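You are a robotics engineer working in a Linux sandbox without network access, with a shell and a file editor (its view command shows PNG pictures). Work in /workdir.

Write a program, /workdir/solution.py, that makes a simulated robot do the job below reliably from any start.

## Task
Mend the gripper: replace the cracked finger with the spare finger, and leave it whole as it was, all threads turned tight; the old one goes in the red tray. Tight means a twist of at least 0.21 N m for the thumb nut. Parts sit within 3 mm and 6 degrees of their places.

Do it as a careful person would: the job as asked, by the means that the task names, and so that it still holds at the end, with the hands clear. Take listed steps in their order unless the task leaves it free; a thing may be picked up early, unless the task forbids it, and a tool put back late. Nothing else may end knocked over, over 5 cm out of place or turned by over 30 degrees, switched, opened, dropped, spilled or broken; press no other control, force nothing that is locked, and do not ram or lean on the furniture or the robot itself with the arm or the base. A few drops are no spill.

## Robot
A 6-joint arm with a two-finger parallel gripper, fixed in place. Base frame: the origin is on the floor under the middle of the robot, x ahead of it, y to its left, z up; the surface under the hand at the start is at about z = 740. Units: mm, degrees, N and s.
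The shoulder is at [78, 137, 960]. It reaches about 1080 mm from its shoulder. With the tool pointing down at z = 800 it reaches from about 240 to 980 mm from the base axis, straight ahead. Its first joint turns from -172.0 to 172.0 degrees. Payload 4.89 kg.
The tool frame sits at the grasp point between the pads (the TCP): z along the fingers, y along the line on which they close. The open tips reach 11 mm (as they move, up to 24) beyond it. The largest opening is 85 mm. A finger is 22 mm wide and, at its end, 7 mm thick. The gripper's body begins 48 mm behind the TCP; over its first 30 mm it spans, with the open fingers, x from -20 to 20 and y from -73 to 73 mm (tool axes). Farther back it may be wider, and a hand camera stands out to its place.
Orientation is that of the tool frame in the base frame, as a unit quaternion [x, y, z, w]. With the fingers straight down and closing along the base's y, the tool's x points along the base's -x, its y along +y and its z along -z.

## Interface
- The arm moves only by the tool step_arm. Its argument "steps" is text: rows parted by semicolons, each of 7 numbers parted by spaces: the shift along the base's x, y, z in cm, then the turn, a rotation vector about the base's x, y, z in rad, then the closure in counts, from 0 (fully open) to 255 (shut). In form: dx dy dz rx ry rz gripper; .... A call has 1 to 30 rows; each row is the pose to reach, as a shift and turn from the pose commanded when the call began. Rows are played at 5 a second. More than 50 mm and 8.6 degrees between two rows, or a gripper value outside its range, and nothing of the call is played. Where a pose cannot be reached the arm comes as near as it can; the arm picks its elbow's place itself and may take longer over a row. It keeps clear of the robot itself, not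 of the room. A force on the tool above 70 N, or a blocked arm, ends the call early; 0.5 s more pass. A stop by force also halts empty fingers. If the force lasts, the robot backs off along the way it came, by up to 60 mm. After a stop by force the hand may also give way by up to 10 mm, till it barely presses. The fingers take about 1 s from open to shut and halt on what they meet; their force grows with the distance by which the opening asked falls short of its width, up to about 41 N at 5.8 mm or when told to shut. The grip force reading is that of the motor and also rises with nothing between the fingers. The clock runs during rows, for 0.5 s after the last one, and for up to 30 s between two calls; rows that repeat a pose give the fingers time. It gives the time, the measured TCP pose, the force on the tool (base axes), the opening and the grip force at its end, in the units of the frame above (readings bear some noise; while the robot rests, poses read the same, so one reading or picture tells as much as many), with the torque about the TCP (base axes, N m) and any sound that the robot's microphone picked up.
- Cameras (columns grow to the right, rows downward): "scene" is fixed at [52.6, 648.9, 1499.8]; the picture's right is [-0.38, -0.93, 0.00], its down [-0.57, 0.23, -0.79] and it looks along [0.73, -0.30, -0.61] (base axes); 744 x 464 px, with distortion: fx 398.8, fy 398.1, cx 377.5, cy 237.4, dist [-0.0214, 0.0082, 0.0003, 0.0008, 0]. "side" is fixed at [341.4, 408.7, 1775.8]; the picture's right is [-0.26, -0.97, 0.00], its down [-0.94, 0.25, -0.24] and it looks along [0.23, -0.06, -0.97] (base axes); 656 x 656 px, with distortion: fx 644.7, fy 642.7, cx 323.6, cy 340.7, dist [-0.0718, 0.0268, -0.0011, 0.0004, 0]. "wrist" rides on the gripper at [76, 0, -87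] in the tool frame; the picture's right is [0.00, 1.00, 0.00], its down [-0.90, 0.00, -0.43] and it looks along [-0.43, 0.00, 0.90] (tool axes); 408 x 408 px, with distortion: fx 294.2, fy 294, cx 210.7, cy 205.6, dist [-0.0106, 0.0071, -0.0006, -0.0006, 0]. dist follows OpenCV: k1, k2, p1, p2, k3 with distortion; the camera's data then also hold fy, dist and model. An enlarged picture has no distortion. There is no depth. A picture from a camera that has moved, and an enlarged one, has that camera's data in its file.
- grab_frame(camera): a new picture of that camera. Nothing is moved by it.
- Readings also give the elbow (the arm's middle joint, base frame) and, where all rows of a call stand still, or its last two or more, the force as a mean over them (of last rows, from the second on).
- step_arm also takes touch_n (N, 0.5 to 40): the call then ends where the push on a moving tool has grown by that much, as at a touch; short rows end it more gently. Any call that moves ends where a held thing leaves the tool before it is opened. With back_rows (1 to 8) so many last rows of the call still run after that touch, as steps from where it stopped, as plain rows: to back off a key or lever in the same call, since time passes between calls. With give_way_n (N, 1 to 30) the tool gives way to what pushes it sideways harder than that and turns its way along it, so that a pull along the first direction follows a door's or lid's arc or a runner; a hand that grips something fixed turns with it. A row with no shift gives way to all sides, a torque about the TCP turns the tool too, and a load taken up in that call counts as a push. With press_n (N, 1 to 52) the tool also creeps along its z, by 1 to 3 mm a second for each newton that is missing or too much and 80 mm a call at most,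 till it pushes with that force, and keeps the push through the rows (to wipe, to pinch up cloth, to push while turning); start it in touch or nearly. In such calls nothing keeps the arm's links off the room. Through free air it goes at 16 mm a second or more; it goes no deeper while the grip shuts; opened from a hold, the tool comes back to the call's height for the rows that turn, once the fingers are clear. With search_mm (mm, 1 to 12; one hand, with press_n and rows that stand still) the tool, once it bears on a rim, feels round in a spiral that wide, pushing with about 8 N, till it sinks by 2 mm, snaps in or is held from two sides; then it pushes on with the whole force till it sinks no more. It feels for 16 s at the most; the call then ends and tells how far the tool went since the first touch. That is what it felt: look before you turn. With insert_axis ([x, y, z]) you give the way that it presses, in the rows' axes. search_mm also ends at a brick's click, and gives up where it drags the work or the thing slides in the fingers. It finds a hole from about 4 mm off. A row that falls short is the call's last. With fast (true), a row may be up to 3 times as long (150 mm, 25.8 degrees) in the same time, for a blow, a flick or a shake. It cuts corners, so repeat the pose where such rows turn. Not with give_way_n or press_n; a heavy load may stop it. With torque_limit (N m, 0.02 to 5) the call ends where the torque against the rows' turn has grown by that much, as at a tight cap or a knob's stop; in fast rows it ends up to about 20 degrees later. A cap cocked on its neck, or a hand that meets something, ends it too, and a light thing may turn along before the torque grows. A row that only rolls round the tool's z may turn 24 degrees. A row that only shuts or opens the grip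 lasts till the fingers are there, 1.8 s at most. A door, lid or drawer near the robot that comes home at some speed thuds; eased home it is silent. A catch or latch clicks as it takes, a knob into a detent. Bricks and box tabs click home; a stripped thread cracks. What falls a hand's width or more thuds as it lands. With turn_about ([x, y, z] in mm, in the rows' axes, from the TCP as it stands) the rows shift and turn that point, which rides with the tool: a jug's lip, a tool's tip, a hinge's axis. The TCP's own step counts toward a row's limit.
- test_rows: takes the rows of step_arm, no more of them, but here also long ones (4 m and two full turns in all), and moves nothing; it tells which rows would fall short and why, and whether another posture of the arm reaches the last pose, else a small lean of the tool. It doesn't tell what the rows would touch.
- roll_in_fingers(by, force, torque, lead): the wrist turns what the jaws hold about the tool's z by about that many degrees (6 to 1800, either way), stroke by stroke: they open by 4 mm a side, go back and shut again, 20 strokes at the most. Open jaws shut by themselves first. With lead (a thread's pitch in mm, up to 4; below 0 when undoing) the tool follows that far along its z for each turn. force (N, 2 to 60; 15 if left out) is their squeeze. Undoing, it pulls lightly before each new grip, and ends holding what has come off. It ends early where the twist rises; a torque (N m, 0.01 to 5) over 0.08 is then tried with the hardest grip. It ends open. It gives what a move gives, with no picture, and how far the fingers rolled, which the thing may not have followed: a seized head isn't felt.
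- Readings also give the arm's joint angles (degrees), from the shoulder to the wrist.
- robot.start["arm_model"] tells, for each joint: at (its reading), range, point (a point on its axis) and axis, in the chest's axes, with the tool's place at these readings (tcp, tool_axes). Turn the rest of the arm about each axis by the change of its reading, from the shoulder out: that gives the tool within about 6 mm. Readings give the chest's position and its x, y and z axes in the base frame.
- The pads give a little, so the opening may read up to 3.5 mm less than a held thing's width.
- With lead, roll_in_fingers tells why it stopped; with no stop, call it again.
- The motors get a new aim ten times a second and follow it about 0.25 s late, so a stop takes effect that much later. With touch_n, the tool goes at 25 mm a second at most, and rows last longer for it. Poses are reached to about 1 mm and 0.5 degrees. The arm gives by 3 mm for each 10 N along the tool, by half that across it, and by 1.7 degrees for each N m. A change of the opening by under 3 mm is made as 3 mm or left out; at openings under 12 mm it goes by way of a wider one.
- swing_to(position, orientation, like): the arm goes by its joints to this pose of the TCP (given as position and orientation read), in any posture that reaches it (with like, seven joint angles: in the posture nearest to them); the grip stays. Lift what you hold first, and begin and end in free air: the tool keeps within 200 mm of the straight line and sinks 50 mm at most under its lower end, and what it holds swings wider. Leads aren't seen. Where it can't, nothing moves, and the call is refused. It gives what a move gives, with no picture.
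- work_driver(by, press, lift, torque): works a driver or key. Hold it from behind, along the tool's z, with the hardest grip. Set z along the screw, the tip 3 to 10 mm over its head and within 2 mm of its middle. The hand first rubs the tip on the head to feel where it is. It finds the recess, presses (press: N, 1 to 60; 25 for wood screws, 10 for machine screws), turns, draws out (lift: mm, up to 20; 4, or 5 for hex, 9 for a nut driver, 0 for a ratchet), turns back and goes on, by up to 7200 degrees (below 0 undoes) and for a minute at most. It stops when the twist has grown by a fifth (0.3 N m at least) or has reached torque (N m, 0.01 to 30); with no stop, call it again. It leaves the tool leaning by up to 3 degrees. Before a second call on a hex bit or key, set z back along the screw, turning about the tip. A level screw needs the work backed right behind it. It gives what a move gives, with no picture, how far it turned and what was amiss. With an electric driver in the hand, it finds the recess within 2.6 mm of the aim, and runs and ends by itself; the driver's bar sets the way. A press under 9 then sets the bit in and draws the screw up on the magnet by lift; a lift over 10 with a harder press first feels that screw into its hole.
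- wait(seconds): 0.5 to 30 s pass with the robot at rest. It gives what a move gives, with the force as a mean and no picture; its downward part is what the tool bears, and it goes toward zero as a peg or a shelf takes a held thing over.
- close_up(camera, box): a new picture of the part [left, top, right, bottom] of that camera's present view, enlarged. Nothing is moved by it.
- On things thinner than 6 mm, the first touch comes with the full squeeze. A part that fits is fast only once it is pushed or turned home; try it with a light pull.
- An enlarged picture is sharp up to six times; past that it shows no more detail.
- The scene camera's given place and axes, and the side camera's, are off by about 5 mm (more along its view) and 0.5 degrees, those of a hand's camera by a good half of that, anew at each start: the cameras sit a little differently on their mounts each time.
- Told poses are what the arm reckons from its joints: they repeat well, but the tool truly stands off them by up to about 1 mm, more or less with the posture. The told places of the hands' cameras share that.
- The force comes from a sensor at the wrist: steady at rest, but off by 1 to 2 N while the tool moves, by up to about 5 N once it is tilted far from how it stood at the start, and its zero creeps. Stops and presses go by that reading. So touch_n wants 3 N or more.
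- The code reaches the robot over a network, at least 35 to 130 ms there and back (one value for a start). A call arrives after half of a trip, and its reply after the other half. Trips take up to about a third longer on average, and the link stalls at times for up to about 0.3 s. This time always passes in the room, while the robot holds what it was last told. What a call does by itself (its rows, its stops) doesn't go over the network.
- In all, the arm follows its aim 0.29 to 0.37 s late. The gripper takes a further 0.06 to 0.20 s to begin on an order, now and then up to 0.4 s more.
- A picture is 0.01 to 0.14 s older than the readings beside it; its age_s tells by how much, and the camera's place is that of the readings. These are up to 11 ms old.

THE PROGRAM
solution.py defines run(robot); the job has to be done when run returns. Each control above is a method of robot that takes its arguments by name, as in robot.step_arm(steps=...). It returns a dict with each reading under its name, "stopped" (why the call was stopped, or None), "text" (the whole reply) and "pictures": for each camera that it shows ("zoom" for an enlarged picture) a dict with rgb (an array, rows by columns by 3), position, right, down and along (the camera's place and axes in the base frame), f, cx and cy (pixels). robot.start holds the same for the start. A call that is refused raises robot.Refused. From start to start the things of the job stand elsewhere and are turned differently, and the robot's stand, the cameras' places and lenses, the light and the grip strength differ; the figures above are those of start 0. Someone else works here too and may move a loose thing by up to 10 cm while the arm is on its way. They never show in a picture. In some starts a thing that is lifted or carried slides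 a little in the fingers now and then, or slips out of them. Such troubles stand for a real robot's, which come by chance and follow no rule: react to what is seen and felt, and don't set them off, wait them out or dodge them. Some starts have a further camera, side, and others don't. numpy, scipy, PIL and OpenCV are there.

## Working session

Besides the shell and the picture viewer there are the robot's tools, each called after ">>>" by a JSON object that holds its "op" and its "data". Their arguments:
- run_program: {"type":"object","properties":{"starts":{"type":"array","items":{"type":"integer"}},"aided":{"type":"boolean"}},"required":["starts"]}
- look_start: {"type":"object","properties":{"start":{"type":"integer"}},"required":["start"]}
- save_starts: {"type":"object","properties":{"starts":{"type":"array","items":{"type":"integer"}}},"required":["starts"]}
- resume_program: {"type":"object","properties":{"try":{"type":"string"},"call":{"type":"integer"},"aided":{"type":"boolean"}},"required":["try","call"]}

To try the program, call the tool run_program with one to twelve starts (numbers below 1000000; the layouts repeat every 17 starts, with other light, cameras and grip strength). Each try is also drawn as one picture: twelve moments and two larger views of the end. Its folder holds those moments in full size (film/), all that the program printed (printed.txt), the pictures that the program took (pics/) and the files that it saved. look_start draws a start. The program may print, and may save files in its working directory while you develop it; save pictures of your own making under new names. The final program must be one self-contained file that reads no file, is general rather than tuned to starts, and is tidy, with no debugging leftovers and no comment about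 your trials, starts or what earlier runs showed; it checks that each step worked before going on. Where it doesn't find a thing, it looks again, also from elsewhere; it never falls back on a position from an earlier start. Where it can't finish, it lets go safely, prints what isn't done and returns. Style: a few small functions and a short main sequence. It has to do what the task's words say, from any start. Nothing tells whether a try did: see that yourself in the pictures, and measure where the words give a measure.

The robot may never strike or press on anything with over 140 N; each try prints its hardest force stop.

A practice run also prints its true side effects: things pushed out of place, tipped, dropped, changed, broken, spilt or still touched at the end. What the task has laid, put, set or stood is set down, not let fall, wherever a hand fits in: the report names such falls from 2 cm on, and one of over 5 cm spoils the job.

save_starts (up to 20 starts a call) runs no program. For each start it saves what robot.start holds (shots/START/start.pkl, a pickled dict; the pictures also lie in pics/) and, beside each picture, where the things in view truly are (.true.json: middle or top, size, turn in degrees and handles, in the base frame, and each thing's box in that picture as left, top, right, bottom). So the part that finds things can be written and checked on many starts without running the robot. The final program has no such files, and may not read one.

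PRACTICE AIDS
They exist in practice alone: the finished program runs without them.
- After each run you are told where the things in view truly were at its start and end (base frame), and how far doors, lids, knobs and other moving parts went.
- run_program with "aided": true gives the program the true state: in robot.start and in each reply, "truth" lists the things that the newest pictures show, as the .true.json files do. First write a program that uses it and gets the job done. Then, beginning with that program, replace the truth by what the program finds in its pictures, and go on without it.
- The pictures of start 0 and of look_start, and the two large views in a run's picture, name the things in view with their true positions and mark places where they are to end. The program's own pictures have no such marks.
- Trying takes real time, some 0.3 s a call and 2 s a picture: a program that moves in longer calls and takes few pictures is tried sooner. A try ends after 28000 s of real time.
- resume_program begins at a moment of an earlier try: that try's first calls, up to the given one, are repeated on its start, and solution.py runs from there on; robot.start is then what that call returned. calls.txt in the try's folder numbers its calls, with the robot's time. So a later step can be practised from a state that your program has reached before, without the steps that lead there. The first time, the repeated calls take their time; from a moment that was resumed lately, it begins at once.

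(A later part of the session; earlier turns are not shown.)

View /workdir/v/b.png

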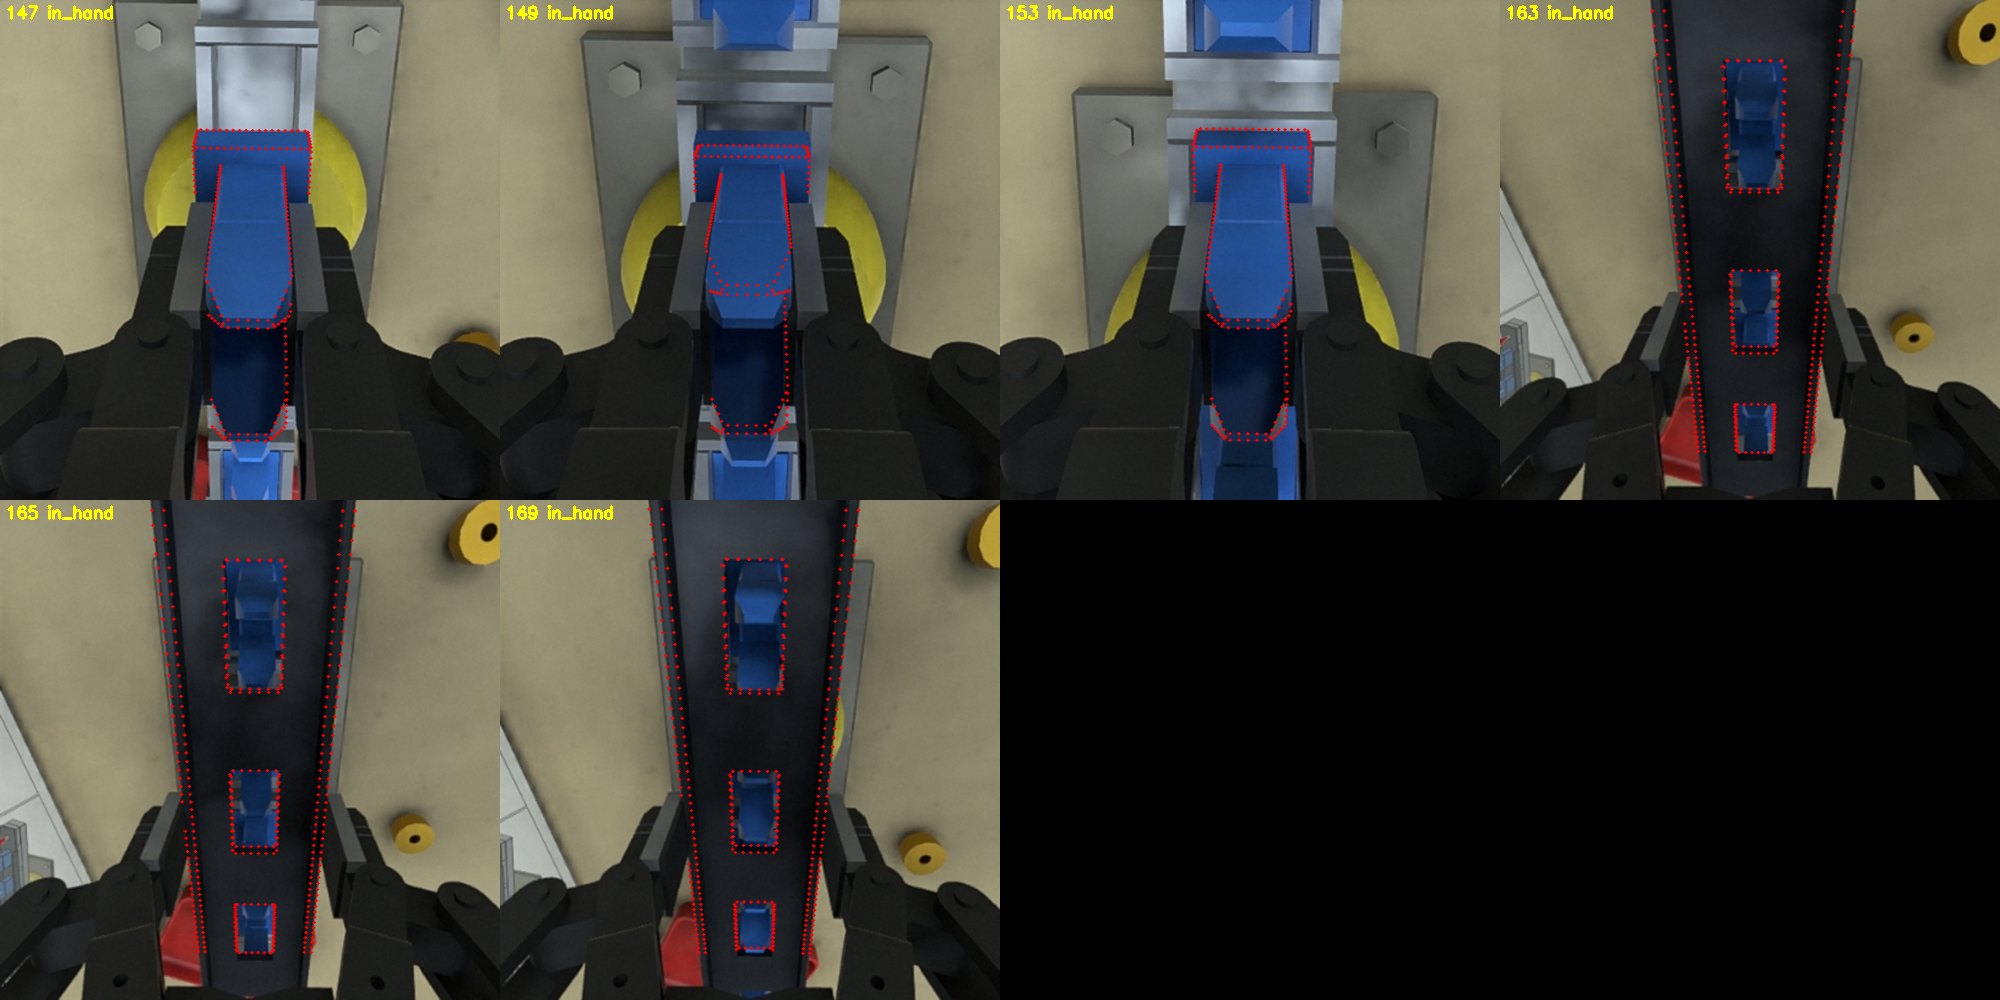

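View /workdir/runs/012_start3/film.png

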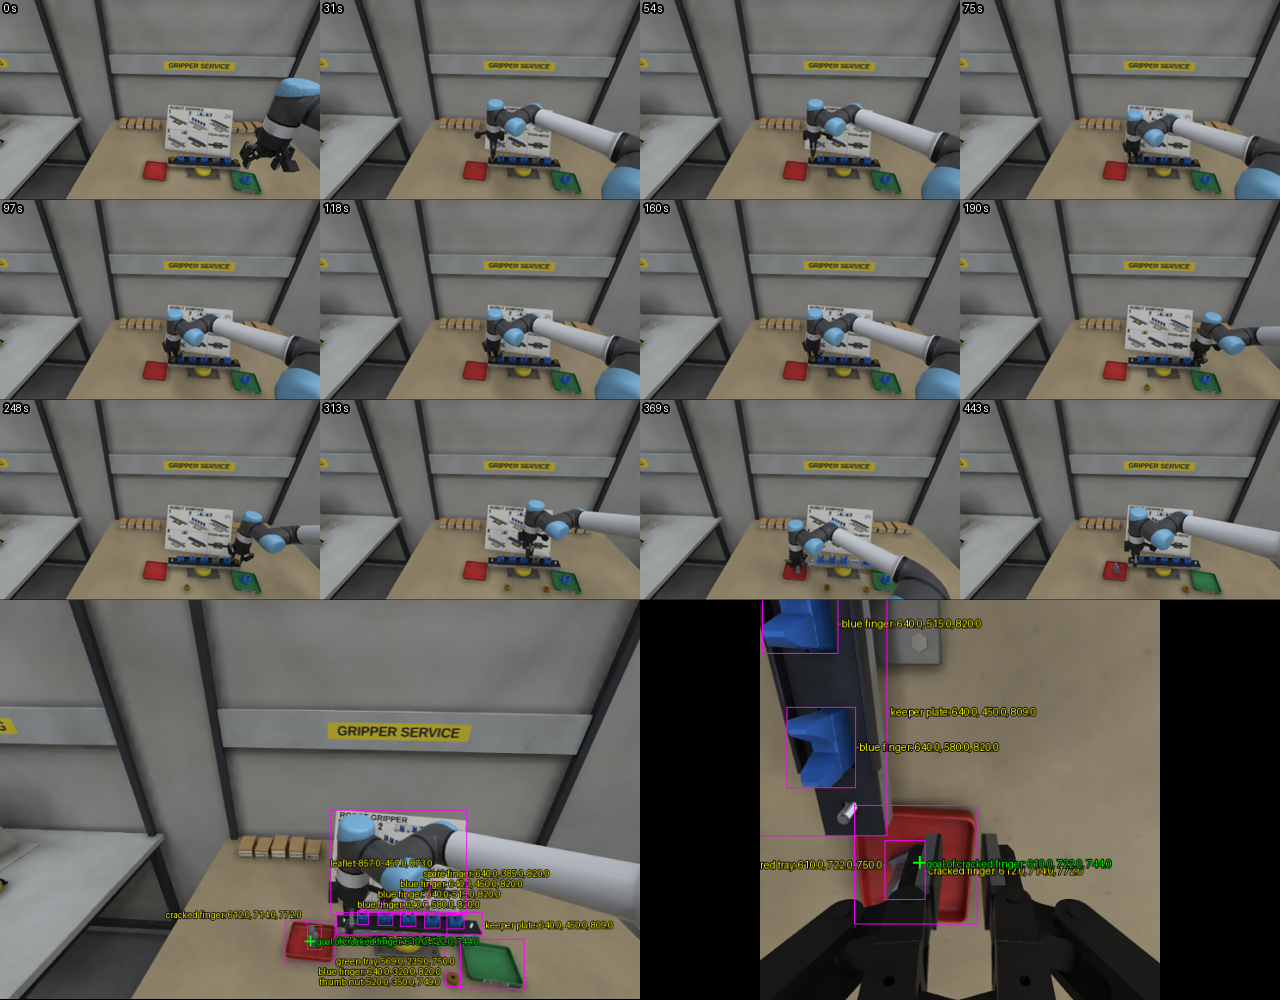

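```bash
cd /workdir && cat src/a_geometry.py src/b_vision.py
```

```text
"""Mend the gripper on the bench: swap its cracked finger for the spare one.

Poses are 4 x 4 matrices, in mm and degrees. Once the gripper's rail is found they are all
given in its frame: origin on the table under its middle, x along it, y away from the robot.
"""
from collections import namedtuple
from itertools import product

import cv2
import numpy as np
from numpy.linalg import inv, norm
from scipy.spatial import ConvexHull
from scipy.spatial.transform import Rotation

TABLE = 740                       # height of the table in the base frame
SLOTS = (-130, -65, 0, 65, 130)   # the fingers' places along the rail
STUDS = (-178, 178)               # the nuts' places along the rail
FINGER_SEAT, PLATE_SEAT, NUT_SEAT, TRAY_FLOOR = 52, 62, 66, 4
THREAD, PITCH = 7.8, 1.25         # a nut's travel on its stud, and its travel in one turn
CLEAR = 124                       # what is carried at this height passes over all the parts
LANE = -70                        # long moves run along this line, in front of the rail
SWING = 56                        # the hand may turn this far either way beside a finger
TIGHT = 0.36                      # N m, the twist that the nuts are given
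DOWN = np.diag([-1.0, 1.0, -1.0, 1.0])


class Trouble(Exception):
    """A step can't be completed."""


class Lost(Trouble):
    """A part is not in the fingers."""


# ---------------------------------------------------------------- geometry

def frame(shift=(0, 0, 0), turn=(0, 0, 0)):
    pose = np.eye(4)
    pose[:3, :3] = Rotation.from_rotvec(turn, degrees=True).as_matrix()
    pose[:3, 3] = shift
    return pose


def at(x=0, y=0, z=0, yaw=0):
    return frame((x, y, z), (0, 0, yaw))


def turn_of(pose):
    return Rotation.from_matrix(pose[:3, :3]).as_rotvec(degrees=True)


def yaw_of(pose):
    return np.degrees(np.arctan2(pose[1, 0], pose[0, 0]))


def tilt_of(pose):
    return np.degrees(np.arccos(np.clip(pose[2, 2], -1, 1)))


def wrap(angle):
    return (angle + 180) % 360 - 180


def apply(pose, points):
    return np.asarray(points, float) @ pose[:3, :3].T + pose[:3, 3]


def unit(vectors):
    return vectors / np.maximum(norm(vectors, axis=-1, keepdims=True), 1e-9)


def box(xs, ys, zs):
    return list(product(xs, ys, zs))


def disc(radius, zs, x=0):
    angles = np.linspace(0, 2 * np.pi, 40, endpoint=False)
    return [(x + radius * np.cos(a), radius * np.sin(a), z) for a in angles for z in zs]


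class Shape:
    """A union of convex solids, with points along its edges."""

    def __init__(self, solids, spacing=1.5):
        self.planes, edges = [], []
        for corners in map(np.array, solids):
            hull = ConvexHull(corners)
            self.planes.append(np.unique(hull.equations.round(6), axis=0))
            normals = hull.equations[:, :3]
            for (face, corner), other in np.ndenumerate(hull.neighbors):
                if other > face and normals[face] @ normals[other] < 0.9999:
                    a, b = corners[np.delete(hull.simplices[face], corner)]
                    count = max(1, round(norm(b - a) / spacing))
                    edges += [(a + (b - a) * (k + 0.5) / count, unit(b - a), normals[face], normals[other])
                              for k in range(count)]
        edges = np.array(edges).transpose(1, 0, 2)
        points, _, left, right = edges
        seam = np.minimum(self.distance(points + 0.05 * left - 0.02 * right),
                          self.distance(points + 0.05 * right - 0.02 * left)) < 0
        self.points, self.tangents, self.left, self.right = edges[:, ~seam]

    def distance(self, points):
        """About how far each point lies outside the shape; below zero inside."""
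        return np.min([(points @ p[:, :3].T + p[:, 3]).max(-1) for p in self.planes], axis=0)

    def hides(self, eye, points, limit=0.995):
        """Whether the shape meets the line of sight to each point, before that share of the way."""
        hidden = np.zeros(points.shape[:-1], bool)
        for planes in self.planes:
            slope = (points - eye) @ planes[:, :3].T + 1e-9
            share = -(planes[:, :3] @ eye + planes[:, 3]) / slope
            enter = np.where(slope < 0, share, 0).max(-1)
            hidden |= enter < np.where(slope > 0, share, limit).min(-1).clip(max=limit)
        return hidden

    def edges(self, eye, creases):
        """Points on the outline as seen from the eye, and the way outward at each."""
        sight = self.points - eye
        outward = unit(np.cross(self.tangents, sight))
        outward *= np.where((outward * (self.left + self.right)).sum(1) < 0, -1, 1)[:, None]
        seen = ((sight * self.left).sum(1) > 0) != ((sight * self.right).sum(1) > 0)
        seen[seen] = ~self.hides(eye, (self.points + 0.3 * outward)[seen], np.inf)
        if creases:
            seen |= ((self.left * self.right).sum(1) < 0.5) & ~self.hides(eye, self.points)
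        return self.points[seen], outward[seen]


def nut_solids(x=0):
    return [disc(14.78, (6, 18), x), disc(4.3, (17, 18.05), x), disc(6.5, (0, 7), x)]


def finger_solids():
    horns = [box((2.5 * s, 17 * s), (-7, 7), (33,)) + box((9.5 * s, 17 * s), (-7, 7), (50,))
             + box((12 * s, 13.6 * s), (-3.9, 3.9), (56,)) for s in (-1, 1)]
    return [box((-21, 21), (-13, 13), (0, 9.7)), box((-17, 17), (-7, 7), (9.7, 33))] + horns


def plate_solids():
    holes = sorted([(x, 4.7, 4.7) for x in STUDS] + [(x, 18.5, 8.6) for x in SLOTS])
    ends = [-200] + [x + s * length for x, length, _ in holes for s in (-1, 1)] + [200]
    bars = [box(span, (-21, 21), (0, 4)) for span in zip(ends[::2], ends[1::2])]
    sides = [box((x - length, x + length), (s * width, s * 21), (0, 4))
             for x, length, width in holes for s in (-1, 1)]
    return bars + sides + [box((-149, 149), (21 * s, 23.85 * s), (0, 14)) for s in (-1, 1)]


def tip_length(opening):
    """How far the finger tips stand out beyond the TCP at that opening."""
    return np.sqrt(57.15 ** 2 - (opening / 2 - 6.2) ** 2) - 33.15


def hand_solids(opening):
    half, tip = opening / 2, tip_length(opening)
    jaws = [box((-11, 11), (s * half, s * (half + 7)), (tip, tip - 37))
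            + box((-19, 19), (s * half, s * (half + 33)), (-48,)) for s in (-1, 1)]
    return jaws + [box((-20, 20), (-half - 33, half + 33), (-48, -78))]


CAMERA_HOUSING = box((20, 105), (-25, 25), (-68, -130))
BOTH_NUTS = Shape(nut_solids(STUDS[0]) + nut_solids(STUDS[1]))
OBSTACLES = Shape([box((-200, 200), (-22, 22), (0, PLATE_SEAT)),                     # rail
                   box((-182, 182), (-4, 4), (0, 82)),                               # studs
                   box((-147, 147), (-7, 7), (0, 108)),                              # fingers
                   box((-90, 90), (-60, 60), (0, 12)) + disc(45, (36,)),             # stand
                   box((-240, 240), (85, 400), (0,)) + box((-240, 240), (200, 400), (270,))],  # leaflet
                  spacing=100)


# ---------------------------------------------------------------- seeing

def contrast(a, b):
    return (a - b) / (a + b + 30)


def ramp(values, low, high):
    return np.clip((values - low) / (high - low), 0, 1)


def blue(r, g, b):
    return ramp(contrast(b, r), 0.2, 0.34)


def brass(r, g, b):
    return ramp(contrast(g, b), 0.15, 0.25) * ramp(contrast(r, g), -0.08, 0)


def red(r, g, b):
    return ramp(contrast(r, g), 0.22, 0.34) * ramp(contrast(g, b), 0.3, 0.2)


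def grey(r, g, b):
    return ramp(contrast(r, b), 0.07, 0.03) * ramp(contrast(b, r), 0.3, 0.2) * ramp(contrast(g, r), 0.2, 0.12)


def dark(r, g, b):
    return grey(r, g, b) * ramp(r, 110, 80)


# hold: the TCP's height over the part's base; width: across the grip; opening: to come down over it
Part = namedtuple("Part", "name shape tone hold width opening")
NUT = Part("thumb nut", Shape(nut_solids()), brass, 27, 28.8, 46)
PLATE = Part("keeper plate", Shape(plate_solids(), 3), dark, 24.5, 48, 66)
SPARE = Part("spare finger", Shape(finger_solids()), blue, 39, 14, 36)
CRACKED = SPARE._replace(name="cracked finger", tone=grey)

GRID = np.dstack(np.meshgrid(np.arange(-480, 481, 2.0), np.arange(-400, 281, 2.0), [0.0]))


def camera_of(picture):
    """The camera's pose in the base frame, as told with its picture."""
    return np.vstack([np.array([picture[key] for key in ("right", "down", "along", "position")]).T, (0, 0, 0, 1)])


class View:
    """A picture, the pose of the camera that took it and, for the wrist camera, that of the tool."""

    def __init__(self, picture, camera, tool=None, opening=85):
        self.focal = np.array([picture["f"], picture.get("fy", picture["f"])])
        self.centre = np.array([picture["cx"], picture["cy"]])
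        self.distortion = picture.get("dist", (0, 0))[:2]
        self.image = cv2.GaussianBlur(picture["rgb"].astype(np.float32), (0, 0), 0.7)
        self.camera, self.tool = camera, tool
        self.hand = Shape(hand_solids(opening), 100)

    def project(self, local):
        """Pixels of points that are given in the camera's frame."""
        flat = local[..., :2] / np.maximum(local[..., 2:], 1)
        square = np.minimum((flat ** 2).sum(-1, keepdims=True), 2)
        return flat * (1 + square * (self.distortion[0] + square * self.distortion[1])) * self.focal + self.centre

    def pixels(self, points):
        return self.project(apply(inv(self.camera), points))

    def colours(self, pixels):
        return cv2.remap(self.image, pixels.astype(np.float32), None, cv2.INTER_LINEAR,
                         borderMode=cv2.BORDER_REPLICATE)

    def tone(self, tone, pixels):
        return tone(*np.moveaxis(self.colours(pixels), -1, 0))

    def shows(self, points):
        """Whether each point lies within the picture and not behind the hand."""
        pixels = self.pixels(points)
        shown = ((pixels > 2) & (pixels < np.array(self.image.shape[1::-1]) - 3)).all(-1)
        if self.tool is not None:
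            to_tool = inv(self.tool)
            shown[shown] = ~self.hand.hides(apply(to_tool, self.camera[:3, 3]), apply(to_tool, points[shown]))
        return shown

    def plan(self, tone, height):
        """Where the level of that height shows the tone, as a mask over GRID."""
        points = GRID + (0, 0, height)
        return (self.tone(tone, self.pixels(points)) > 0.5) & self.shows(points)

    def match(self, shape, tone, pose, reach, creases=False):
        """The shape's edge points, the image edge found across each, its normal, and whether it is distinct."""
        points, outward = shape.edges(apply(inv(pose), self.camera[:3, 3]), creases)
        shown = self.shows(apply(pose, points))
        points, outward = points[shown], outward[shown]
        if not len(points):
            return points, np.zeros((0, 2)), np.zeros((0, 2)), np.zeros(0, bool)
        pixels = self.pixels(apply(pose, points))
        normals = unit(self.pixels(apply(pose, points + 0.1 * outward)) - pixels)
        steps = np.arange(-reach - 4, reach + 5)
        lines = pixels[:, None] + normals[:, None] * steps[:, None]
        colours, tones = self.colours(lines), self.tone(tone, lines)
        slope = norm(colours[:, 4:-2] - colours[:, 2:-4], axis=2)
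        appeal = slope if creases else np.sqrt(slope) * (0.3 + np.clip(tones[:, :-6] - tones[:, 6:], 0, 1))
        peaks = (slope[:, 1:-1] >= slope[:, :-2]) & (slope[:, 1:-1] >= slope[:, 2:]) & (slope[:, 1:-1] > 8)
        peak = (appeal[:, 1:-1] * peaks).argmax(1) + 1
        before, best, after = (slope[np.arange(len(peak)), peak + k] for k in (-1, 0, 1))
        between = np.clip(0.5 * (before - after) / np.minimum(before - 2 * best + after, -1e-6), -1, 1)
        return points, pixels + normals * (steps[peak + 3] + between)[:, None], normals, peaks.any(1)

    def agreement(self, shape, tone, pose):
        """The share of the shape's outline that lies on edges of the picture."""
        points, found, _, distinct = self.match(shape, tone, pose, 5)
        close = norm(self.pixels(apply(pose, points)) - found, axis=1) < 1.5
        return (close & distinct).sum() / max(len(points), 40)


def fit(shape, tone, pose, views, slack, camera_slack=(0,) * 6, reaches=(16, 11, 7, 5, 3, 2)):
    """Shift and turn the pose, and the camera on its mount, till the shape's edges lie on those seen.

    The slacks give the errors to be expected: three shifts and three turns each.
    """
    scale, change = np.r_[slack, camera_slack], np.zeros(12)
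    free = np.eye(12)[scale > 0]

    def poses(change):
        shift, turn, camera_shift, camera_turn = (change * scale).reshape(4, 3)
        return pose @ frame(shift, turn), frame(camera_shift, camera_turn)

    def misses(change):
        moved, mount = poses(change)
        return np.concatenate([((view.project(apply(inv(view.camera @ mount) @ moved, points[good])) - found[good])
                                * normals[good]).sum(1) for view, (points, found, normals, good) in zip(views, matches)])

    for reach in reaches:
        moved, mount = poses(change)
        matches = [view.match(shape, tone, view.camera @ inv(view.camera @ mount) @ moved, reach, reach < 4)
                   for view in views]
        for softness in (reach / 2, reach / 3, reach / 4):
            miss = misses(change)
            slopes = np.array([misses(change + 1e-3 * axis) - miss for axis in free]) / 1e-3
            weighted = slopes / (1 + (miss / softness) ** 2)
            change = change - np.linalg.solve(weighted @ slopes.T + 8 * np.eye(len(free)),
                                              weighted @ miss + 8 * free @ change) @ free
    return poses(change)


def best_fit(part, guesses, view, slack):
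    """The pose of the part that agrees best with the view, or None if none agrees well."""
    best, most = None, 0.55
    for guess in guesses:
        pose, _ = fit(part.shape, part.tone, guess, [view], slack)
        agreement = view.agreement(part.shape, part.tone, pose)
        if agreement > most:
            best, most = pose, agreement
        if most > 0.85:
            break
    return best


def blobs(mask, least, most):
    """The places on GRID of each patch in the mask whose area lies in that range."""
    count, labels = cv2.connectedComponents(mask.astype(np.uint8))
    areas = 4 * np.bincount(labels.ravel())
    return [GRID[labels == k][:, :2] for k in range(1, count) if least < areas[k] < most]


def spot_rail(view, robot_place):
    """How well a row of four blue fingers and one other between two nuts shows, its pose, and that other's place."""
    mask = blue(*np.moveaxis(view.image, -1, 0)) > 0.5
    _, _, stats, middles = cv2.connectedComponentsWithStats(mask.astype(np.uint8))
    middles = middles[1:][np.argsort(-stats[1:, cv2.CC_STAT_AREA])[:25]]
    if not len(middles):
        return 0, None, None
    rays = np.c_[(middles - view.centre) / view.focal, np.ones(len(middles))] @ view.camera[:3, :3].T
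    eye, level = view.camera[:3, 3], FINGER_SEAT + 30
    seeds = eye + rays * (level - eye[2]) / rays[:, 2:]
    poses = [at(x, y, 0, yaw) @ at(-slot) for x, y, _ in seeds for yaw in range(0, 180, 2) for slot in SLOTS]

    def share(tone, places, half):
        patches = np.array([box((x - half, x, x + half), (-5, 0, 5), (level,)) for x in places])
        points = np.einsum("nij,mj->nmi", np.array(poses)[:, :3], np.c_[patches.reshape(-1, 3), np.ones(9 * len(places))])
        return (view.tone(tone, view.pixels(points)) * view.shows(points)).reshape(len(poses), -1, 9).mean(2)

    fingers, gaps, nuts = share(blue, SLOTS, 12), share(blue, np.add(SLOTS[1:], -32.5), 7), share(brass, STUDS, 8)
    scores = fingers.sum(1) - 2 * fingers.min(1) - gaps.sum(1) + 0.5 * nuts.sum(1)
    best = scores.argmax()
    pose, slot = poses[best], SLOTS[fingers[best].argmin()]
    if pose[:2, 1] @ (pose[:2, 3] - robot_place[:2]) < 0:
        pose, slot = pose @ at(yaw=180), -slot
    return scores[best], pose, slot
```

```bash
cd /workdir && cat src/c_hand.py src/d_job.py
```

```text
# ---------------------------------------------------------------- moving

class Hand:
    """The robot's hand: where it is, how it moves and what its camera sees."""

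    def __init__(self, robot):
        self.robot, self.reading = robot, robot.start
        self.origin = at(z=TABLE)
        self.mount = inv(self.origin @ self.pose) @ camera_of(robot.start["pictures"]["wrist"])
        self.shoulder = np.add(robot.start["chest position"], robot.start["arm_model"]["point"][0]) - (0, 0, TABLE)
        self.aim, self.opening = self.pose, 85

    @property
    def pose(self):
        turn = Rotation.from_quat(self.reading["orientation"]).as_rotvec(degrees=True)
        return inv(self.origin) @ frame(self.reading["position"], turn)

    @property
    def twist(self):
        return self.reading["moment"][2]

    def holds(self, part):
        return self.opening < part.width and abs(self.reading["gripper_width"] - part.width) < 3.5

    def work_in(self, pose):
        """Give all poses from now on in the frame of this one."""
        self.origin = self.origin @ pose
        self.aim, self.shoulder = inv(pose) @ self.aim, apply(inv(pose), self.shoulder)

    def posture(self, pose):
        """The arm's heading, the last joint's angle and the arm's stretch with the tool at that pose."""
        wrist = apply(pose, (0, 0, -242)) - self.shoulder
        heading = np.degrees(np.arctan2(wrist[1], wrist[0]) - np.arcsin(127 / max(norm(wrist[:2]), 127)))
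        side = at(yaw=heading)[:3, 1]
        stretch = norm(wrist - 127 * side - 100 * unit(np.cross(pose[:3, 2], side)))
        return heading, wrap(heading - yaw_of(pose @ DOWN)), stretch

    def within_reach(self, pose):
        """The pose, leaning outward as far as the arm needs to get there."""
        pose = pose.copy()
        for _ in range(30):
            heading, _, stretch = self.posture(pose)
            if stretch < 806:
                break
            pose[:3, :3] = frame(turn=-at(yaw=heading)[:3, 1])[:3, :3] @ pose[:3, :3]
        return pose

    def path(self, start, end, step, turn_step):
        """Even steps from start to end, turning the way that the last joint allows."""
        (heading0, roll0, _), (heading1, roll1, _) = self.posture(start), self.posture(end)
        spin = wrap(heading1 - heading0) - (roll1 - roll0)
        lean, shift = turn_of(at(yaw=-spin) @ end @ inv(start)), end[:3, 3] - start[:3, 3]
        if norm(shift[:2]) + norm(lean) > 0.05 or abs(shift[2]) > 2 or tilt_of(start @ DOWN) > 1:
            turn_step = min(turn_step, 8)
        count = int(max(norm(shift) / step, (abs(spin) + norm(lean)) / turn_step)) + 1
        poses = [at(yaw=spin * k / count) @ frame(turn=lean * k / count) @ start for k in range(1, count + 1)]
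        for k, pose in enumerate(poses, 1):
            pose[:3, 3] = start[:3, 3] + shift * k / count
        return poses

    def row(self, pose, opening):
        axes = self.origin[:3, :3]
        shift = axes @ (pose[:3, 3] - self.aim[:3, 3]) / 10
        turn = np.radians(axes @ turn_of(pose @ inv(self.aim)))
        return " ".join(f"{value:.5f}" for value in (*shift, *turn)) + f" {np.clip((86 - opening) / 0.337, 0, 255):.0f}"

    def move(self, *stops, step=36, turn_step=23, **limits):
        """Go through the stops, each a pose or an opening. Returns False if something ended the move early."""
        rows, pose, opening = [], self.aim, self.opening
        for stop in stops:
            if np.ndim(stop):
                rows += [(between, opening) for between in self.path(pose, stop, step, turn_step)]
            else:
                rows.append((pose, stop))
            pose, opening = rows[-1]
        while rows:
            call = []
            while rows and len(call) < 30 and norm(turn_of(rows[0][0] @ inv(self.aim))) < 155:
                call.append(rows.pop(0))
            self.reading = self.robot.step_arm(steps="; ".join(self.row(*row) for row in call), **limits)
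            self.aim, self.opening = call[-1]
            if self.reading["stopped"]:
                self.aim = self.pose
                return False
        return True

    def align(self, goal):
        """Go to the goal in free air, and take out what the arm misses it by."""
        for _ in range(2):
            self.aim = self.pose
            self.move(goal, goal, step=15, turn_step=5)
            miss = inv(goal) @ self.pose
            if norm(miss[:3, 3]) < 0.3 and norm(turn_of(miss)) < 0.15:
                break

    def travel(self, goal, depth=25):
        """Go to the goal above the parts and in front of the leaflet; depth is how far things reach under the TCP."""
        def raised(pose, most_y=np.inf):
            return at(0, min(most_y - pose[1, 3], 0), max(CLEAR + depth - pose[2, 3], 0)) @ pose

        stops = [raised(self.aim)]
        if abs(goal[0, 3] - self.aim[0, 3]) > 60:
            stops += [raised(self.aim, LANE), raised(goal, LANE)]
        return self.move(*map(self.within_reach, stops + [raised(goal), goal, goal, goal]))

    def look(self, point=None, radius=None):
        """The wrist camera's view, enlarged to that radius round the point if one is given."""
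        if point is None:
            picture = self.robot.grab_frame(camera="wrist")["pictures"]["wrist"]
        else:
            lens = self.robot.start["pictures"]["wrist"]
            local = apply(inv(self.pose @ self.mount), point)
            size = lens["rgb"].shape[0]
            half = int(np.clip(lens["f"] * radius / local[2], size / 12, size / 2))
            middle = np.array([lens["cx"], lens["cy"]]) + lens["f"] * local[:2] / local[2]
            column, row = (int(value) for value in np.clip(middle, half, size - half))
            picture = self.robot.close_up(camera="wrist", box=[column - half, row - half, column + half, row + half])
            picture = picture["pictures"]["zoom"]
        return View(picture, self.pose @ self.mount, self.pose, self.reading["gripper_width"])


# ---------------------------------------------------------------- finding the way round the bench

def above(pose, height):
    """The tool pointing down at that height over a pose, closing along its y."""
    return pose @ at(z=height) @ DOWN


def find_rail(hand):
    """Find the rail, work in its frame from now on, and return the cracked finger's place along it."""
    def swing(place, yaw):
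        start, end = (complex(*(point[:2] - hand.shoulder[:2])) for point in (hand.aim[:3, 3], place))
        arc = [start * (end / start) ** share for share in np.linspace(0, 1, 2 + int(3 * abs(np.angle(end / start))))]
        stops = [at(*(hand.shoulder[:2] + (z.real, z.imag)), 350, np.angle(z, deg=True)) @ DOWN for z in arc[1:-1]]
        hand.move(at(z=max(350 - hand.aim[2, 3], 0)) @ hand.aim, *stops,
                  *[hand.within_reach(at(*place[:2], 350, yaw) @ DOWN)] * 2)

    def as_told(picture):
        return View(picture, inv(hand.origin) @ camera_of(picture))

    views = [as_told(picture) for picture in hand.robot.start["pictures"].values()]
    for bearing in (0, 40, -40, 80, -80, 120, -120, None):
        score, rail, slot = max((spot_rail(view, hand.shoulder) for view in views), key=lambda found: found[0])
        for _ in range(2):
            if score > 2.8:
                swing(apply(rail, (0, -50, 0)), yaw_of(rail) + 90)
                view = hand.look()
                score, rail, slot = spot_rail(view, hand.shoulder)
                if score > 4.1:
                    hand.work_in(rail)
                    return slot
        if bearing is not None:
            swing(apply(at(yaw=bearing), (560, 0, 0)), bearing)
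            views = [hand.look(), as_told(hand.robot.grab_frame(camera="scene")["pictures"]["scene"])]
    raise Trouble("the gripper's rail was not found")


def calibrate(hand):
    """Look at both nuts from several sides to fix the rail's frame and the camera's seat on the hand."""
    views, rail, mount = [hand.look()], np.eye(4), np.eye(4)
    rail, _ = fit(BOTH_NUTS, brass, at(z=NUT_SEAT), views, (5, 5, 0, 0, 0, 2), reaches=(10, 7, 5, 3))
    for stud, yaw, height in ((1, 90, 140), (1, 0, 85), (1, 180, 85), (0, 180, 85), (0, 0, 85), (0, 90, 140)):
        nut = rail @ at(STUDS[stud], yaw=yaw)
        hand.travel(above(nut, height))
        views.append(hand.look(apply(nut, (0, 0, 12)), 55))
        rail, mount = fit(BOTH_NUTS, brass, rail, views, (4, 4, 0, 0, 0, 1), (2, 2, 2, 0.3, 0.3, 0.3))
    for view in views:
        view.camera = view.camera @ mount
    if np.median([view.agreement(BOTH_NUTS, brass, rail) for view in views]) < 0.6:
        raise Trouble("the thumb nuts could not be measured")
    hand.mount = hand.mount @ mount
    hand.work_in(rail @ at(z=-NUT_SEAT))


def survey(hand, x, y):
    """A wide view of the table round that place, with the hand on the side of the rail's middle."""
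    yaw = 90 if abs(x) < 100 else 180 * (x > 0)
    hand.travel(at(x, min(y, 50), 270, yaw) @ at(-30) @ DOWN)
    return hand.look()


def bare_table(view):
    """The mask over GRID of where the view shows nothing but the table."""
    front = GRID[view.shows(GRID) & (GRID[..., 1] < LANE)]
    r0, g0, b0 = np.median(view.colours(view.pixels(front[None, ::7]))[0], axis=0)

    def table(r, g, b):
        tint = np.hypot(contrast(r, g) - contrast(r0, g0), contrast(g, b) - contrast(g0, b0))
        return (tint < 0.05) & (abs(contrast(g, g0)) < 0.22)

    return cv2.medianBlur(view.plan(table, 0).astype(np.uint8), 5) > 0


def parking_places(hand):
    """Free places on the table for the plate and the two nuts."""
    bare = np.any([bare_table(survey(hand, x, -200)) for x in (-160, 0, 160)], axis=0) & (GRID[..., 1] < LANE)
    places = []
    for size, wish in (((450, 100), (0, -250)), ((80, 80), (-100, -120)), ((80, 80), (100, -120))):
        kernel = np.ones((size[1] // 2, size[0] // 2), np.uint8)
        free = GRID[cv2.erode(bare.astype(np.uint8), kernel, borderValue=0) > 0]
        if not len(free):
            raise Trouble("there is no room on the table to put the parts down")
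        places.append(free[norm(free[:, :2] - wish, axis=1).argmin()])
        bare &= (abs(GRID - places[-1])[..., :2] > np.divide(size, 2) - 15).any(-1)
    return places


def vantages(near):
    """Places from which to search the table, the nearest first."""
    places = [(x, y) for x in (-270, 0, 270) for y in (0, -220)]
    return [near[:2]] + sorted(places, key=lambda place: norm(place - near[:2]))


def hand_points(opening):
    return Shape(hand_solids(opening) + [CAMERA_HOUSING], 12).points


def handiest(hand, part, pose, spins=(0, 180)):
    """The part's pose, turned by whichever spin gives the hand most room and its wrist least turn."""
    points = hand_points(part.opening)

    def ease(turned):
        tool = above(turned, part.hold)
        roll = abs(hand.posture(tool)[1])
        return min(OBSTACLES.distance(apply(tool, points)).min(), 15) - roll / 100 - 100 * (roll > 168)

    return max((pose @ at(yaw=spin) for spin in spins), key=ease)


def on_rail(hand, x, z):
    """A seat on the rail, facing the way that leaves the wrist most freedom."""
    return min((at(x, 0, z, yaw) for yaw in (0, 180)), key=lambda pose: abs(hand.posture(above(pose, 30))[1]))


def tray_place(hand):
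    """Where the cracked finger can stand in the red tray, clear of the tray's rim and with room for the hand."""
    for x, y in vantages(np.array([-230, 0])):
        patches = blobs(survey(hand, x, y).plan(red, 20), 6000, 20000)
        if patches:
            break
    else:
        raise Trouble("the red tray was not found")
    rim = cv2.convexHull(max(patches, key=len).astype(np.float32))
    tool_points = np.vstack([hand_points(CRACKED.opening), apply(inv(above(at(), CRACKED.hold)), CRACKED.shape.points[::8])])

    def ease(pose):
        upright = above(pose, CRACKED.hold)
        tool = hand.within_reach(at(z=40) @ upright)
        room = OBSTACLES.distance(apply(at(z=-40) @ tool, tool_points)).min()
        roll = abs(hand.posture(tool)[1])
        return (min(room, 14) + min(margins[tuple(pose[:2, 3])] - 28, 18) - tilt_of(tool @ DOWN) / 2
                - roll / 100 - 100 * (roll > 165))

    spots = GRID[::3, ::3, :2].reshape(-1, 2)
    margins = {tuple(spot): cv2.pointPolygonTest(rim, tuple(spot), True) for spot in spots}
    least = min(max(margins.values()) - 1, 32)
    return max((at(*spot, TRAY_FLOOR, yaw) for spot, margin in margins.items() if margin > least
                for yaw in range(0, 360, 30)), key=ease)


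def measure(hand, part, guesses, slack=(6, 6, 2, 0, 0, 10)):
    """Look closely at where the part should be. Returns its pose, or None if it isn't there."""
    view = hand.look() if part is PLATE else hand.look(apply(guesses[0], (0, 0, part.hold / 2)), 55)
    return best_fit(part, guesses, view, slack)


def search(hand, part, near):
    """Look all over the table for a loose part."""
    for x, y in vantages(near):
        view = survey(hand, x, y)
        loose = (OBSTACLES.distance(GRID + (0, 0, 30)) > 0) & view.plan(part.tone, part.hold / 2)
        least, most = (8000, 30000) if part is PLATE else (350, 3500)
        for patch in sorted(blobs(loose, least, most), key=lambda patch: norm(patch.mean(0) - near[:2])):
            middle, (length, width), yaw = cv2.minAreaRect(patch.astype(np.float32))
            yaws = (0, 30, -30, 60, -60, 90) if part.shape is SPARE.shape else (0,)
            pose = measure(hand, part, [at(*middle, 2, yaw + 90 * (width > length) + turn) for turn in yaws])
            if pose is not None:
                return pose
    raise Trouble(f"the {part.name} was not found")


# ---------------------------------------------------------------- handling the parts

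def grasp(hand, part, pose):
    """Come down over the part at that pose and close on it."""
    tool = above(pose, part.hold)
    hand.align(at(z=55 if part is not NUT else 28) @ tool)
    if not hand.move(tool, step=5, touch_n=8):
        hand.move(at(z=30) @ hand.aim)
        raise Lost(f"something is in the way of the {part.name}")
    hand.move(part.width - 10, tool)
    if not hand.holds(part):
        raise Lost(f"the {part.name} could not be gripped")


def pick(hand, part, pose, attempt):
    """Find a loose part, at that pose or elsewhere, and grip it."""
    spins = np.add((0, 180), 60 * attempt) if part is NUT else (0, 180)
    for _ in range(3):
        pose = handiest(hand, part, pose, spins)
        hand.move(part.opening)
        hand.travel(above(pose, 100))
        seen = measure(hand, part, [pose])
        if seen is not None:
            return grasp(hand, part, seen)
        pose = search(hand, part, pose[:3, 3])
    raise Lost(f"the {part.name} could not be measured")


def in_hand(hand, part):
    """The pose of the held part in the tool's frame."""
    nominal = inv(above(at(), part.hold))
    guesses = [hand.pose @ frame((0, 0, slide), (0, pitch, 0)) @ nominal
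               for pitch in (0, -12, 12, -28, 28) for slide in (0, 7, 14)]
    pose = measure(hand, part, guesses, (5, 0.6, 5, 0.5, 8, 0.5)) if hand.holds(part) else None
    if pose is None:
        raise Lost(f"the {part.name} is not in the fingers")
    return inv(hand.pose) @ pose


def carry(hand, part, goal):
    """Bring the held part over the goal, and return how it lies in the hand there."""
    held = inv(above(at(), part.hold))
    for _ in range(4):
        depth = apply(held, part.shape.points)[:, 2].max()
        arrived = hand.travel(at(z=CLEAR - goal[2, 3]) @ goal @ inv(held), depth)
        held = in_hand(hand, part)
        if arrived:
            return held
    raise Trouble(f"the way of the {part.name} is blocked")


def set_down(hand, part, goal, hover, force=5):
    """Carry the held part to the goal, feeling the way for the last stretch. Returns whether it got there."""
    held = carry(hand, part, goal)
    for offset in ((0, 0), (0, 0), (1, 0), (-1, 0), (0, 1), (0, -1)):
        hand.move(at(z=hover + 8) @ hand.within_reach(goal @ inv(held)), step=20)
        held = in_hand(hand, part)
        tool = hand.within_reach(goal @ at(*offset) @ inv(held))
        hand.align(at(z=hover) @ tool)
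        hand.move(at(z=-6) @ tool, step=2.5, touch_n=force)
        held = in_hand(hand, part)
        if apply(hand.pose @ held, part.shape.points)[:, 2].min() < goal[2, 3] + 2.5:
            return
    raise Trouble(f"the {part.name} does not go into its place")


def release(hand, part):
    hand.move(part.opening, hand.aim, at(z=45) @ hand.aim, step=15)


def move_part(hand, part, take, goal, hover=10, force=5):
    """Take a part and set it down at the goal, fetching it anew if it gets lost on the way."""
    for attempt in range(1, 5):
        try:
            take()
            return set_down(hand, part, goal, hover, force)
        except Lost as lost:
            print("LOST", lost)
            raise


# ---------------------------------------------------------------- the threads

def regrip(hand, axis, angle):
    """Let go of the nut, turn the hand to that angle about its axis and grip again."""
    here = yaw_of(inv(axis) @ hand.aim @ DOWN)
    return 40, above(axis @ at(yaw=here), 0), *[above(axis @ at(yaw=angle), 0)] * 2, NUT.width - 10


def unscrew(hand, seat):
    """Turn the nut off its stud and end up holding it."""
    hand.move(40)
    hand.travel(above(seat, 85))
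    nut = measure(hand, NUT, [seat], (1, 1, 0, 0, 0, 0))
    if nut is None:
        raise Trouble("a thumb nut is not on its stud")
    grasp(hand, NUT, nut)
    for stroke in range(32):
        axis = nut @ at(z=NUT.hold + min(stroke * PITCH * 2 * SWING / 360, THREAD))
        end = above(axis @ at(yaw=SWING), PITCH * 2 * SWING / 360)
        if not hand.move(*regrip(hand, axis, -SWING), end, at(z=3) @ end):
            continue
        if hand.pose[2, 3] > end[2, 3] + 2 and hand.move(at(z=15) @ end, step=4, touch_n=8) and hand.holds(NUT):
            return
    raise Trouble("a thumb nut does not come off")


def screw_on(hand, seat):
    """Run the held nut, which rests on the stud's tip, down its thread and tighten it."""
    place = hand.pose[:3, 3]
    nut = at(*place[:2], seat[2, 3], yaw_of(seat))
    hand.move(above(at(*place, yaw_of(seat) - SWING), -1), turn_step=8)
    for stroke in range(32):
        axis = nut @ at(z=NUT.hold + max(THREAD - stroke * PITCH * 2 * SWING / 360, 0))
        hand.move(*regrip(hand, axis, SWING))
        if not hand.move(above(axis @ at(yaw=-SWING), -1), turn_step=23 if stroke < 15 else 8, torque_limit=0.12):
            if hand.twist > 0.08:
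                break
    for _ in range(80):
        if hand.twist > TIGHT:
            return
        if yaw_of(inv(axis) @ hand.aim @ DOWN) < 4 - SWING:
            hand.move(*regrip(hand, axis, SWING))
        hand.move(*[hand.aim @ at(yaw=4)] * 2)
    raise Trouble("a thumb nut does not come tight")


def run(robot):
    hand = Hand(robot)
    slot = find_rail(hand)
    calibrate(hand)
    plate_place, *nut_places = parking_places(hand)
    seats = [on_rail(hand, x, NUT_SEAT) for x in STUDS]
    nut_rests = [at(*place, yaw_of(seat)) for place, seat in zip(nut_places, seats)]
    plate_seat, finger_seat = on_rail(hand, 0, PLATE_SEAT), on_rail(hand, slot, FINGER_SEAT)
    plate_rest = at(*plate_place, yaw_of(plate_seat))
    for seat, rest in zip(seats, nut_rests):
        move_part(hand, NUT, lambda: unscrew(hand, seat), rest)
        release(hand, NUT)
    hand.move(PLATE.opening)
    hand.travel(above(plate_seat, 90))
    move_part(hand, PLATE, lambda: grasp(hand, PLATE, plate_seat), plate_rest)
    release(hand, PLATE)
    tray = tray_place(hand)
    hand.move(CRACKED.opening)
    hand.travel(above(finger_seat, 100))
    move_part(hand, CRACKED, lambda: grasp(hand, CRACKED, finger_seat), tray)
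    release(hand, CRACKED)
    spare = search(hand, SPARE, np.array([270, 0, 0]))
    move_part(hand, SPARE, lambda: pick(hand, SPARE, spare, 0), finger_seat, 16, 8)
    release(hand, SPARE)
    move_part(hand, PLATE, lambda: pick(hand, PLATE, plate_rest, 0), plate_seat, 52, 10)
    release(hand, PLATE)
    for seat, rest in zip(seats, nut_rests):
        move_part(hand, NUT, lambda: pick(hand, NUT, rest, 0), seat @ at(z=THREAD), 13)
        screw_on(hand, seat)
        hand.move(40, hand.aim, at(z=45) @ hand.aim, step=15)
    hand.travel(above(at(0, -150, 0, 90), 300))
```

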